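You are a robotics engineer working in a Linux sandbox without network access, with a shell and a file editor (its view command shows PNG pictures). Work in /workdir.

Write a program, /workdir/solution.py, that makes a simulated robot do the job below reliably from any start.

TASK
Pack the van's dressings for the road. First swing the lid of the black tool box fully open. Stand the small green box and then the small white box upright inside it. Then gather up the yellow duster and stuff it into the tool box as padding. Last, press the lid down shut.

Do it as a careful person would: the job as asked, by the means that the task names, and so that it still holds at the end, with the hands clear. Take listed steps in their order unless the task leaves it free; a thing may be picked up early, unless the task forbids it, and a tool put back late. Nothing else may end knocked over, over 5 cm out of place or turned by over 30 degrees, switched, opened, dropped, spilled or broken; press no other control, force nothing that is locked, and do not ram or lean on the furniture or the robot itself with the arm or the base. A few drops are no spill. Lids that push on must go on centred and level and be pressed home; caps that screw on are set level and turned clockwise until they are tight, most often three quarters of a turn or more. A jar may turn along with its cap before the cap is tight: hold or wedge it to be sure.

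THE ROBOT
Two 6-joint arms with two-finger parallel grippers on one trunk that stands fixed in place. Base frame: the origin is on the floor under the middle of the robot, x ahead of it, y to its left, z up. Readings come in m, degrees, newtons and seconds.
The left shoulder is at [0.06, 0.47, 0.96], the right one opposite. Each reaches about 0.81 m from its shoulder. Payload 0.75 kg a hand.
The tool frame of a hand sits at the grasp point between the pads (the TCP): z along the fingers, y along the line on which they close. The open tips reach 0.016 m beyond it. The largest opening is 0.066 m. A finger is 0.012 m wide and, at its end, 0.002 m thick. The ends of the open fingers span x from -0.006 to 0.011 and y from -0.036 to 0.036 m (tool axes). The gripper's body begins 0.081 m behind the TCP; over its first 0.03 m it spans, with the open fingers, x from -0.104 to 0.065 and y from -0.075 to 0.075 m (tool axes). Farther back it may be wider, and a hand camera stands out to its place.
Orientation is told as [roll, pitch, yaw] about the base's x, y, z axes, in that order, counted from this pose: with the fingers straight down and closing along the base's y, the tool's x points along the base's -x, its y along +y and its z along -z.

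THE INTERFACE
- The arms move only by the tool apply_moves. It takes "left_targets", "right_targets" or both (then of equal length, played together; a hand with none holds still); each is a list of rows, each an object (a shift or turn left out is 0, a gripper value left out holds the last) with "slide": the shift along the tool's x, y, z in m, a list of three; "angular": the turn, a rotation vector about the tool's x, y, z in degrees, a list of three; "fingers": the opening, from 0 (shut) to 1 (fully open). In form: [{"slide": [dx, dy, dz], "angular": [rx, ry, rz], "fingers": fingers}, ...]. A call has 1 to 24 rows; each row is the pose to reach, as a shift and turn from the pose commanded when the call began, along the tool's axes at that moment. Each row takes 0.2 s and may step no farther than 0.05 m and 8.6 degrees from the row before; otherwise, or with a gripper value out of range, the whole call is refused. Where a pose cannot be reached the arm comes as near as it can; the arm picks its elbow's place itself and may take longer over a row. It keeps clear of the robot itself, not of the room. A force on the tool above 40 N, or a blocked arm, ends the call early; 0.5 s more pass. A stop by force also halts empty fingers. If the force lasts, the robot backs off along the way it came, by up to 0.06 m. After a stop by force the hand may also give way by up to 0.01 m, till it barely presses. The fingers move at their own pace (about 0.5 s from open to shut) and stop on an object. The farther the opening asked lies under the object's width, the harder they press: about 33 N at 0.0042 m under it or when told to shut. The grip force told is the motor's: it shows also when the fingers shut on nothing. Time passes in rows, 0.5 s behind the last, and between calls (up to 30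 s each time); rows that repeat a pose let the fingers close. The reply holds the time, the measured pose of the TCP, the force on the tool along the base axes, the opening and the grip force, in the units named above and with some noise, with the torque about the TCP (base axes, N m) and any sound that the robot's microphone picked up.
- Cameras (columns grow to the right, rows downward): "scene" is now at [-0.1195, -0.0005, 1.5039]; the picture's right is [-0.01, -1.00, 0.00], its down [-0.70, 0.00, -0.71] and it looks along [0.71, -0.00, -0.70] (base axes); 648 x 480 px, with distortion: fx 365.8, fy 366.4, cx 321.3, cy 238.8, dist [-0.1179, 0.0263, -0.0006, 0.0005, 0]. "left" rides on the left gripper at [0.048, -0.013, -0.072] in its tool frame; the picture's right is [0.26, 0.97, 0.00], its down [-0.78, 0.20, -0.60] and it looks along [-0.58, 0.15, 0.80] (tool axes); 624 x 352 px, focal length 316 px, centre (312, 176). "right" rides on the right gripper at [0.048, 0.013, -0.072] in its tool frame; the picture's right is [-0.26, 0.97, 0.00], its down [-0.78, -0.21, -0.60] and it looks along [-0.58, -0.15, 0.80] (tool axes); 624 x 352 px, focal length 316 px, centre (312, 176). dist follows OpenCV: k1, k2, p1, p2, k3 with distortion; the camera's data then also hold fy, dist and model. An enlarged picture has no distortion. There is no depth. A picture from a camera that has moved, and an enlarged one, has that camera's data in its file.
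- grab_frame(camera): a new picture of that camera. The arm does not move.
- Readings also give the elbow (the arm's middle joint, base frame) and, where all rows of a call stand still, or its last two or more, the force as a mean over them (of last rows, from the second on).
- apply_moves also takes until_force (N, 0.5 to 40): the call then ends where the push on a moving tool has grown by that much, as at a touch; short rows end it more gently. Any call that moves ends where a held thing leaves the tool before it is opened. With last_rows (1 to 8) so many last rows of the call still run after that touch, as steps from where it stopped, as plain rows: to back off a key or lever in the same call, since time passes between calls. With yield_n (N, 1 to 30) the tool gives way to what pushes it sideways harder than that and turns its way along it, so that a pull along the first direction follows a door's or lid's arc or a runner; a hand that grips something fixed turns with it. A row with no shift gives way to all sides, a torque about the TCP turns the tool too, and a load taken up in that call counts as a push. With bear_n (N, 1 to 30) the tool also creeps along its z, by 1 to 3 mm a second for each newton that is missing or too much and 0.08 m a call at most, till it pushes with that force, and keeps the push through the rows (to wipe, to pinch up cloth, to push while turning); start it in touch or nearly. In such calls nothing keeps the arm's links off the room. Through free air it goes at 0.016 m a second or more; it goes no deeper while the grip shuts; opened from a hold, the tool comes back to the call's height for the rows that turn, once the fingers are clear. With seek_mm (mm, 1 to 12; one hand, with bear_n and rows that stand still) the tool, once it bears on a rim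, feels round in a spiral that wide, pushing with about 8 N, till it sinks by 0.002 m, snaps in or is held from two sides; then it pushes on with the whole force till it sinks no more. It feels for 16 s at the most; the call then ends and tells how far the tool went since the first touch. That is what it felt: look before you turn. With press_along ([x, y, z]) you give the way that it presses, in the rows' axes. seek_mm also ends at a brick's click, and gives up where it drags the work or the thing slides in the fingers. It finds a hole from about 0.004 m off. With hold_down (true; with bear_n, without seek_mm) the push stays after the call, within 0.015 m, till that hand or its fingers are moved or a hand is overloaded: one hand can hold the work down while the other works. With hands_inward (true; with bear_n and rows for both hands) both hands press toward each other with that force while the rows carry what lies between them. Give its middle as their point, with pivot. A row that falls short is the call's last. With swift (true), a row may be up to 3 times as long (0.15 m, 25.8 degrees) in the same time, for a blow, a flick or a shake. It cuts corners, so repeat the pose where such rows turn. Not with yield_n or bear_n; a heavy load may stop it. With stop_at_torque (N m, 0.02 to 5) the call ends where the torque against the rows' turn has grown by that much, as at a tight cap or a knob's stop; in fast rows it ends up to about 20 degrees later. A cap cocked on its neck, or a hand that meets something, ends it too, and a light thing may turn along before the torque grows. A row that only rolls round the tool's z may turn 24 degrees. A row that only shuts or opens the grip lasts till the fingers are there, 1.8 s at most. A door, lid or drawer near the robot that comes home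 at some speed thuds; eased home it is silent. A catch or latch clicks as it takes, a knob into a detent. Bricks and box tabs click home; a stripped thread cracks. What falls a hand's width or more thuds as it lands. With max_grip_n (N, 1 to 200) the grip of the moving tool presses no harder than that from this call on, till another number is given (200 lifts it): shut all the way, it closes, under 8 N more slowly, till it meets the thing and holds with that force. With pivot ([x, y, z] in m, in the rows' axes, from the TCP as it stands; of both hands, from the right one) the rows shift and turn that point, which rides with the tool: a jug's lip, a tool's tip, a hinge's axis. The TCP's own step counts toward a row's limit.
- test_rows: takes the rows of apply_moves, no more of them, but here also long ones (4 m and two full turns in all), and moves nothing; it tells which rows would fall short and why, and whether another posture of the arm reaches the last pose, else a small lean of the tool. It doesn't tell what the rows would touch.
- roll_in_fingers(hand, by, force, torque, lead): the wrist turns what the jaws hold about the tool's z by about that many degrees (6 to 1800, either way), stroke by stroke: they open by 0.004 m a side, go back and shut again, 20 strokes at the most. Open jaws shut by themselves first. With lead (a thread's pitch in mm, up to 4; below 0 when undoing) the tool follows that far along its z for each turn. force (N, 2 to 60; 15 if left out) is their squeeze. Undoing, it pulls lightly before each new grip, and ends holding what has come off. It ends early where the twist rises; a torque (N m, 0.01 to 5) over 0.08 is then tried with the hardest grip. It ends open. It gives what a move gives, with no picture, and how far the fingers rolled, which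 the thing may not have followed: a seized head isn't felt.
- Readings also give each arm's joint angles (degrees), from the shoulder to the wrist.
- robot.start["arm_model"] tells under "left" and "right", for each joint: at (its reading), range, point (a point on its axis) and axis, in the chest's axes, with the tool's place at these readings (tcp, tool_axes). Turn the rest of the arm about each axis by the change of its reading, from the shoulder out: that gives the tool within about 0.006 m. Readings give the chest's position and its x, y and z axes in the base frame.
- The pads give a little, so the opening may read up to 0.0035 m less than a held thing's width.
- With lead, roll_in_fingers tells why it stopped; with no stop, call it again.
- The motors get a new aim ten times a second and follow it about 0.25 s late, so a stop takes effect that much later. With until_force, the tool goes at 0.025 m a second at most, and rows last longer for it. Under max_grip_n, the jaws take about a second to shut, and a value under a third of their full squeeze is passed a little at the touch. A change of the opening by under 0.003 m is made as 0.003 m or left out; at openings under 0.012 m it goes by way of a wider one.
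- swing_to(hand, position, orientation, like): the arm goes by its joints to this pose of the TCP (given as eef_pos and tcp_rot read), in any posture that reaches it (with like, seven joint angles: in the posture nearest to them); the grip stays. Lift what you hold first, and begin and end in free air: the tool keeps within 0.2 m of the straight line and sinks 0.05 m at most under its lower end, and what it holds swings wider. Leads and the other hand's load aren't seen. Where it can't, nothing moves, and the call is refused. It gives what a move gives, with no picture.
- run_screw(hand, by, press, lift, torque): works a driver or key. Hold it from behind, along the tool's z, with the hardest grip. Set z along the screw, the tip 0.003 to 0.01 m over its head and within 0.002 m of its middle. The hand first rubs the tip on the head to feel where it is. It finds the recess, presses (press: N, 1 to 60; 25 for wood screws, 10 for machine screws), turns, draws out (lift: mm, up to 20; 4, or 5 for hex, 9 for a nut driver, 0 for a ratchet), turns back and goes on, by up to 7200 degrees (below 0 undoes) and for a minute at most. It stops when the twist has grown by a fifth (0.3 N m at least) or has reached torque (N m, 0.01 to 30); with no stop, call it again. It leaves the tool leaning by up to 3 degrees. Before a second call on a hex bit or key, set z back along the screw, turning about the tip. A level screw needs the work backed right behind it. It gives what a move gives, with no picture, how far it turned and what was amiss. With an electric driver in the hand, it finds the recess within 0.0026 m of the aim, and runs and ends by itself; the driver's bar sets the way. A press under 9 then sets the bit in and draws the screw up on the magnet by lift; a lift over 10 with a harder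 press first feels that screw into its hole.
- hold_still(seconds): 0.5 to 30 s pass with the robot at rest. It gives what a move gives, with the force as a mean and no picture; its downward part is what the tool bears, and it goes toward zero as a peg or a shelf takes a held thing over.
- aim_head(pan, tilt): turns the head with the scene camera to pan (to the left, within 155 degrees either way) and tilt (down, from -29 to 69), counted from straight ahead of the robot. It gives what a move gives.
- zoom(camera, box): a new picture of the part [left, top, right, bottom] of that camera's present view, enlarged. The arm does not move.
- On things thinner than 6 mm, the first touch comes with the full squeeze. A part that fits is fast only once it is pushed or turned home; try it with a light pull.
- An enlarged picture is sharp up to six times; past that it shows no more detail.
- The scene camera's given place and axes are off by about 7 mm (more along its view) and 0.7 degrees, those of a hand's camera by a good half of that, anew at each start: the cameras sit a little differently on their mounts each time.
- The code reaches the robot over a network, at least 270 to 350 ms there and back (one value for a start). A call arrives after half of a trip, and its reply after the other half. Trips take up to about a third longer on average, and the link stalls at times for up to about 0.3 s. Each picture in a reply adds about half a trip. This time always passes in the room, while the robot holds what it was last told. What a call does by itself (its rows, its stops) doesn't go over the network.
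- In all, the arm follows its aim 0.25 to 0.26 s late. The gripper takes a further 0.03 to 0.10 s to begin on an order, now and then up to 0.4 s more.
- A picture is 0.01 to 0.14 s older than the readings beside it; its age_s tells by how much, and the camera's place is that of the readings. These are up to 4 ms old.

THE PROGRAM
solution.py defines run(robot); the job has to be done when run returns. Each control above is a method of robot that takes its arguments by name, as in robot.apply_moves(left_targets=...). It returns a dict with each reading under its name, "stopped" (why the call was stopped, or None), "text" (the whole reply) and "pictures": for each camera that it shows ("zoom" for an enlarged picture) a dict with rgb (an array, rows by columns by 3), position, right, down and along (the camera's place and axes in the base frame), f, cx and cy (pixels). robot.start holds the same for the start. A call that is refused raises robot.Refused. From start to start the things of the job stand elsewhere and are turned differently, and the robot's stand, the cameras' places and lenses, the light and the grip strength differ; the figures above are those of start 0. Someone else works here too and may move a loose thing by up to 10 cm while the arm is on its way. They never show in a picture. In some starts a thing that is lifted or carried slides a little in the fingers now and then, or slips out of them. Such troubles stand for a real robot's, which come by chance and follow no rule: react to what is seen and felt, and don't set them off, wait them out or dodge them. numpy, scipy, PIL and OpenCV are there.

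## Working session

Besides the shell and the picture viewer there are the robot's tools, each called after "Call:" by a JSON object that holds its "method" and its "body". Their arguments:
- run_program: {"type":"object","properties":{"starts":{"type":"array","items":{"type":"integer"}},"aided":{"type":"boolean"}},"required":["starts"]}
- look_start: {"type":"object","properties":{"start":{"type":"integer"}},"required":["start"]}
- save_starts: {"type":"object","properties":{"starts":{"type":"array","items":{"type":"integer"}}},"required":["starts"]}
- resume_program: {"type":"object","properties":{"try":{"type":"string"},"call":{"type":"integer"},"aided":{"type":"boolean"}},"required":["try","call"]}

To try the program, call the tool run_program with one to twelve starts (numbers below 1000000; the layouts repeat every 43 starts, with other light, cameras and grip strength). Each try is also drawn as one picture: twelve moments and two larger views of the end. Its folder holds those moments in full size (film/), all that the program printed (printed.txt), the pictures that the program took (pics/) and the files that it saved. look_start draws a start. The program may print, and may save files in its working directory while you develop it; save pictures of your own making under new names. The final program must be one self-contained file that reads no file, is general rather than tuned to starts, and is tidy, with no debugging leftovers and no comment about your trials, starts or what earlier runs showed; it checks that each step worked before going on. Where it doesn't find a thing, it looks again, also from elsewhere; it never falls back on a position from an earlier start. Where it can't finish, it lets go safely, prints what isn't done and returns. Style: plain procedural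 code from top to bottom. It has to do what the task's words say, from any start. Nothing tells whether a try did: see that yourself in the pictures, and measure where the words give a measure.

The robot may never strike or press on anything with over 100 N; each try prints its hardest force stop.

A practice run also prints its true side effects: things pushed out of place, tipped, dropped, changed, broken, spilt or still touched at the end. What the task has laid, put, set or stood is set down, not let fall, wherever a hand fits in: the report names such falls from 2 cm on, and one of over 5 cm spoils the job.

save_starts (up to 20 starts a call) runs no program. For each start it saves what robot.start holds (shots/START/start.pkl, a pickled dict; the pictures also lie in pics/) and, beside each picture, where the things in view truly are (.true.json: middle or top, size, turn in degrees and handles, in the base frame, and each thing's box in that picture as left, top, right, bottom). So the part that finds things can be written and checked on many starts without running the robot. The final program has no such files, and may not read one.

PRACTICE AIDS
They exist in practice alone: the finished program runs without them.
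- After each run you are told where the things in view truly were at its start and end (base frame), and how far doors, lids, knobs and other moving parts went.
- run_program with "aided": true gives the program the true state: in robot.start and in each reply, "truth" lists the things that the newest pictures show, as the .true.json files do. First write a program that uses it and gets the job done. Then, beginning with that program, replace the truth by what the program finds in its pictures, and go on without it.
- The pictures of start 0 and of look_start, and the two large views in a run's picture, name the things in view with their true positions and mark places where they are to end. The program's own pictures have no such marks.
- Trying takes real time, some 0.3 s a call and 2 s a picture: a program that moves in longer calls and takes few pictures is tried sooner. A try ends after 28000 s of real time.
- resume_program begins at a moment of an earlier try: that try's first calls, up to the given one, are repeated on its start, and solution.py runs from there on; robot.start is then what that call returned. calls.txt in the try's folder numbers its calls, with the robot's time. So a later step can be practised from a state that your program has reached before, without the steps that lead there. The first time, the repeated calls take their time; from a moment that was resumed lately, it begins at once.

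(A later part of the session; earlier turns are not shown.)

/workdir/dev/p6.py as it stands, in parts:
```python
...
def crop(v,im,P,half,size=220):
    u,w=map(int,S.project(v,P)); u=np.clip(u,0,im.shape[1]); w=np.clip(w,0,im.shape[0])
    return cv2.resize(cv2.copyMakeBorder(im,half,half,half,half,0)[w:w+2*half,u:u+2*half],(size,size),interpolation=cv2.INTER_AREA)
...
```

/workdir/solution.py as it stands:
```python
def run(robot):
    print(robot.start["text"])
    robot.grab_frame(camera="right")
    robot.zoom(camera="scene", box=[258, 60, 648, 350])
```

Call:
{"method": "resume_program", "body": {"try": "045_start271828", "call": 50}}

```text
start 271828: the program ran to its end; ended at 114 s after 2 calls; force stops 1, the hardest at 40 N; side effects: bandage box is still touched; picture: runs/046_start271828/film.png
truly, at the start (base frame, m): tool box lid middle [0.345, -0.038, 1.12], turned to 67.1 degrees (shut 0.0, open 105.0); bandage box middle [0.275, -0.355, 0.912], turned -162.0 degrees; gauze box middle [0.438, -0.296, 0.92], turned -27.0 degrees; van duster middle [0.423, 0.4, 0.881], its own corners [[0.234, 0.496, 0.882], [0.246, 0.294, 0.881], [0.604, 0.31, 0.881], [0.593, 0.512, 0.881]], 100% lying open; tool box middle [0.4, 0.049, 0.941], turned 148.0 degrees; torch middle [0.37, 0.6, 0.902], turned -70.0 degrees; loading list board middle [0.591, 0.45, 1.242], turned -90.0 degrees; gate key middle [0.591, -0.355, 1.25], turned -90.0 degrees; kiosk key middle [0.591, -0.28, 1.25], turned -90.0 degrees; daily check board middle [0.591, 0.65, 1.242], turned -90.0 degrees; cleaning list board middle [0.591, 0.25, 1.242], turned -90.0 degrees; ramp key middle [0.591, -0.205, 1.25], turned -90.0 degrees
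truly, at the end (base frame, m): tool box lid middle [0.308, -0.098, 1.097], turned to 105.0 degrees (shut 0.0, open 105.0); bandage box middle [0.061, -0.098, 0.865], turned -179.0 degrees; gauze box middle [0.438, -0.296, 0.92], turned -27.0 degrees; van duster middle [0.423, 0.4, 0.881], its own corners [[0.234, 0.496, 0.882], [0.246, 0.294, 0.881], [0.604, 0.31, 0.881], [0.593, 0.512, 0.881]], 100% lying open; tool box middle [0.4, 0.05, 0.942], turned 148.0 degrees; gate key middle [0.591, -0.355, 1.25], turned -90.0 degrees; kiosk key middle [0.591, -0.28, 1.25], turned -90.0 degrees; ramp key middle [0.591, -0.205, 1.25], turned -90.0 degrees
truly, parts that move: tool box lid turns from 0 (shut) to 105 (open) degrees: 67.1 at the start, 67.1 to 105 on the way, 105 at the end
t: 112.3
left_eef_pos: [0.0601, -0.0951, 0.9459]
left_tcp_rot: [0.5, 0.0, 0.4]
left_wrist_force: [0.4, 24.3, -8.7]
left_moment: [-0.3, 0.0, -0.02]
left_grip_width: 0.0655
left_finger_force: 0.1
left_joint angles: [90.0, 50.7, 0.0, 31.3, 0.0, 98.5, 90.3]
left_elbow: [0.0599, 0.2001, 1.1039]
right_eef_pos: [0.2984, -0.469, 1.1538]
right_tcp_rot: [0.0, 1.3, -0.3]
right_wrist_force: [0.0, -0.5, -0.9]
right_moment: [0.03, -0.26, 0.02]
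right_grip_width: 0.0557
right_finger_force: 0.1
right_joint angles: [0.2, -19.3, 0.0, 91.7, 0.1, 108.9, 0.4]
right_elbow: [0.017, -0.47, 1.2631]
left joints allow a turn about the tool's z of: [260.0, -80.0]
chest position: [-0.0, 0.0001, 0.96]
chest axes: [[1.0, 0.0, 0.0], [0.0, 1.0, 0.0], [0.0, 0.0, 1.0]]
head pan, tilt: [-0.1, 50.1]
stops so far: 1, the hardest at 40 N
stopped in row 2 (left hand): the force on the tool passed its limit at 40 N (the readings are from after the stop); the commanded pose is now the measured one
```

Call:
{"method": "resume_program", "body": {"try": "045_start271828", "call": 74}}

```text
start 271828: the program ran to its end; ended at 183 s after 2 calls; force stops 2, the hardest at 40 N; side effects: bandage box is still touched; picture: runs/047_start271828/film.png
truly, at the start (base frame, m): tool box lid middle [0.345, -0.038, 1.12], turned to 67.1 degrees (shut 0.0, open 105.0); bandage box middle [0.275, -0.355, 0.912], turned -162.0 degrees; gauze box middle [0.438, -0.296, 0.92], turned -27.0 degrees; van duster middle [0.423, 0.4, 0.881], its own corners [[0.234, 0.496, 0.882], [0.246, 0.294, 0.881], [0.604, 0.31, 0.881], [0.593, 0.512, 0.881]], 100% lying open; tool box middle [0.4, 0.049, 0.941], turned 148.0 degrees; torch middle [0.37, 0.6, 0.902], turned -70.0 degrees; loading list board middle [0.591, 0.45, 1.242], turned -90.0 degrees; gate key middle [0.591, -0.355, 1.25], turned -90.0 degrees; kiosk key middle [0.591, -0.28, 1.25], turned -90.0 degrees; daily check board middle [0.591, 0.65, 1.242], turned -90.0 degrees; cleaning list board middle [0.591, 0.25, 1.242], turned -90.0 degrees; ramp key middle [0.591, -0.205, 1.25], turned -90.0 degrees
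truly, at the end (base frame, m): tool box lid middle [0.308, -0.098, 1.097], turned to 105.0 degrees (shut 0.0, open 105.0); bandage box middle [0.061, -0.098, 0.865], turned -179.0 degrees; gauze box middle [0.438, -0.296, 0.92], turned -27.0 degrees; van duster middle [0.423, 0.4, 0.881], its own corners [[0.234, 0.496, 0.882], [0.246, 0.294, 0.881], [0.604, 0.31, 0.881], [0.593, 0.512, 0.881]], 100% lying open; tool box middle [0.4, 0.05, 0.942], turned 148.0 degrees; gate key middle [0.591, -0.355, 1.25], turned -90.0 degrees; kiosk key middle [0.591, -0.28, 1.25], turned -90.0 degrees; ramp key middle [0.591, -0.205, 1.25], turned -90.0 degrees
truly, parts that move: tool box lid turns from 0 (shut) to 105 (open) degrees: 67.1 at the start, 67.1 to 105 on the way, 105 at the end
t: 181.4
left_eef_pos: [0.0776, -0.0971, 0.922]
left_tcp_rot: [0.9, -0.2, -1.7]
left_wrist_force: [0.2, -8.4, 1.6]
left_moment: [0.22, -0.01, 0.03]
left_grip_width: 0.0655
left_finger_force: 0.1
left_joint angles: [88.3, 51.3, 0.0, 34.7, -0.2, 94.9, 86.6]
left_elbow: [0.0679, 0.1991, 1.1009]
right_eef_pos: [0.2984, -0.469, 1.1538]
right_tcp_rot: [0.0, 1.3, -0.3]
right_wrist_force: [0.0, -0.5, -0.8]
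right_moment: [0.03, -0.24, 0.02]
right_grip_width: 0.0557
right_finger_force: 0.1
right_joint angles: [0.2, -19.3, 0.0, 91.7, 0.1, 108.9, 0.4]
right_elbow: [0.017, -0.47, 1.2631]
left joints allow a turn about the tool's z of: [260.0, -80.0]
chest position: [-0.0, 0.0001, 0.96]
chest axes: [[1.0, 0.0, 0.0], [0.0, 1.0, 0.0], [0.0, 0.0, 1.0]]
head pan, tilt: [-0.1, 50.1]
stops so far: 2, the hardest at 40 N
stopped in row 2 (left hand): the force on the tool passed its limit at 40 N (the readings are from after the stop); the commanded pose is now the measured one
```

Call:
{"method": "resume_program", "body": {"try": "045_start513", "call": 113}}

```text
start 513: the program ran to its end; ended at 269 s after 2 calls; force stops 1, the hardest at 40 N; side effects: gauze box is still touched; picture: runs/048_start513/film.png
truly, at the start (base frame, m): tool box lid middle [0.378, 0.092, 1.12], turned to 68.0 degrees (shut 0.0, open 105.0); bandage box middle [0.324, -0.232, 0.912], turned 106.0 degrees; gauze box middle [0.432, -0.203, 0.92], turned -38.0 degrees; van duster middle [0.473, 0.45, 0.881], its own corners [[0.284, 0.546, 0.882], [0.296, 0.344, 0.881], [0.654, 0.36, 0.881], [0.643, 0.562, 0.881]], 100% lying open; tool box middle [0.483, 0.096, 0.941], turned 92.0 degrees; torch middle [0.42, 0.65, 0.902], turned -70.0 degrees; loading list board middle [0.641, 0.5, 1.242], turned -90.0 degrees; gate key middle [0.641, -0.305, 1.25], turned -90.0 degrees; cleaning list board middle [0.641, 0.3, 1.242], turned -90.0 degrees; daily check board middle [0.641, 0.7, 1.242], turned -90.0 degrees; kiosk key middle [0.641, -0.23, 1.25], turned -90.0 degrees
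truly, at the end (base frame, m): tool box lid middle [0.309, 0.09, 1.097], turned to 105.0 degrees (shut 0.0, open 105.0); bandage box middle [0.474, 0.223, 0.916], turned 96.0 degrees; gauze box middle [0.497, 0.026, 0.998], turned -103.0 degrees; van duster middle [0.473, 0.45, 0.881], its own corners [[0.284, 0.546, 0.882], [0.296, 0.344, 0.881], [0.654, 0.36, 0.881], [0.643, 0.562, 0.881]], 100% lying open; tool box middle [0.483, 0.096, 0.942], turned 92.0 degrees; ramp key middle [0.641, -0.155, 1.25], turned -90.0 degrees; torch middle [0.42, 0.65, 0.902], turned -70.0 degrees; loading list board middle [0.641, 0.5, 1.242], turned -90.0 degrees; kiosk key middle [0.641, -0.23, 1.25], turned -90.0 degrees; cleaning list board middle [0.641, 0.3, 1.242], turned -90.0 degrees; daily check board middle [0.641, 0.7, 1.242], turned -90.0 degrees; gate key middle [0.641, -0.305, 1.25], turned -90.0 degrees
truly, parts that move: tool box lid turns from 0 (shut) to 105 (open) degrees: 68 at the start, 68 to 105 on the way, 105 at the end
t: 267.9
left_eef_pos: [0.2981, 0.4703, 1.1556]
left_tcp_rot: [0.1, 1.3, 0.3]
left_wrist_force: [0.0, 2.0, -1.1]
left_moment: [0.0, -0.3, 0.01]
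left_grip_width: 0.0655
left_finger_force: 0.0
left_joint angles: [0.0, -19.2, 0.0, 91.3, -0.1, 109.3, 0.2]
left_elbow: [0.0169, 0.47, 1.2628]
right_eef_pos: [0.5008, 0.0343, 1.0249]
right_tcp_rot: [0.6, -43.9, 76.8]
right_wrist_force: [-20.4, -17.0, -10.0]
right_moment: [0.17, -0.26, -0.16]
right_grip_width: 0.0385
right_finger_force: 11.5
right_joint angles: [41.9, 45.4, 0.0, 36.9, 27.2, 62.6, -40.1]
right_elbow: [0.25, -0.2991, 1.1281]
right joints allow a turn about the tool's z of: [210.0, -130.0]
chest position: [0.0002, -0.0, 0.9598]
chest axes: [[1.0, 0.0, 0.0], [0.0, 1.0, 0.0], [0.0, 0.0, 1.0]]
head pan, tilt: [0.0, 49.9]
stops so far: 1, the hardest at 40 N
stopped in row 5 (right hand): the force on the tool passed its limit at 40 N (the readings are from after the stop); the commanded pose is now the measured one
```

```bash
cd /workdir; cp solution_v2.py solution.py; cmp solution.py runs/045_start513/solution.py && echo restored; python3 - <<'EOF'
from PIL import Image
ims=[Image.open(f'/workdir/runs/{r}/film.png') for r in ('046_start271828','047_start271828','048_start513')]
out=Image.new('RGB',(1280,1200))
for i,im in enumerate(ims):
    out.paste(im.crop((0,im.height-400,1280,im.height)),(0,400*i))
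out.save('/tmp/s.jpg',quality=88)
EOF
```

```text
restored
```

View /tmp/s.jpg

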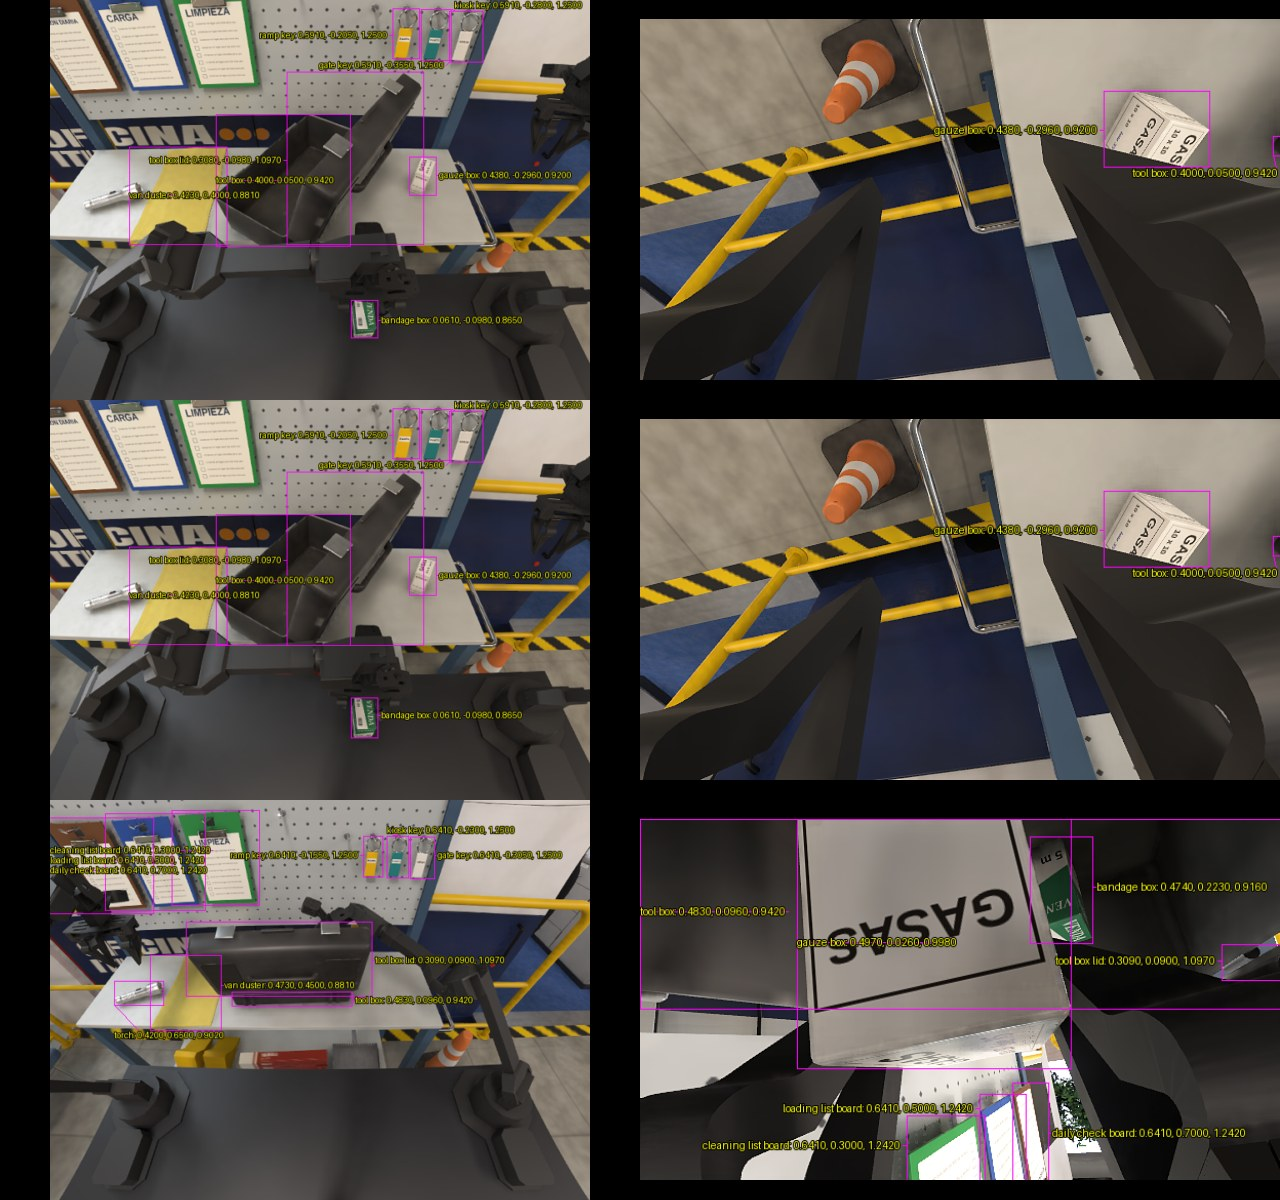

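```bash
cd /workdir; cmp solution.py runs/045_start999331/solution.py && echo "identical to the tested file"; python3 dev/lint.py solution.py; python3 -c "import solution; print(callable(solution.run))"; rm -rf __pycache__
```

```text
identical to the tested file
unused globals set()
long [] lines 1724
True
```

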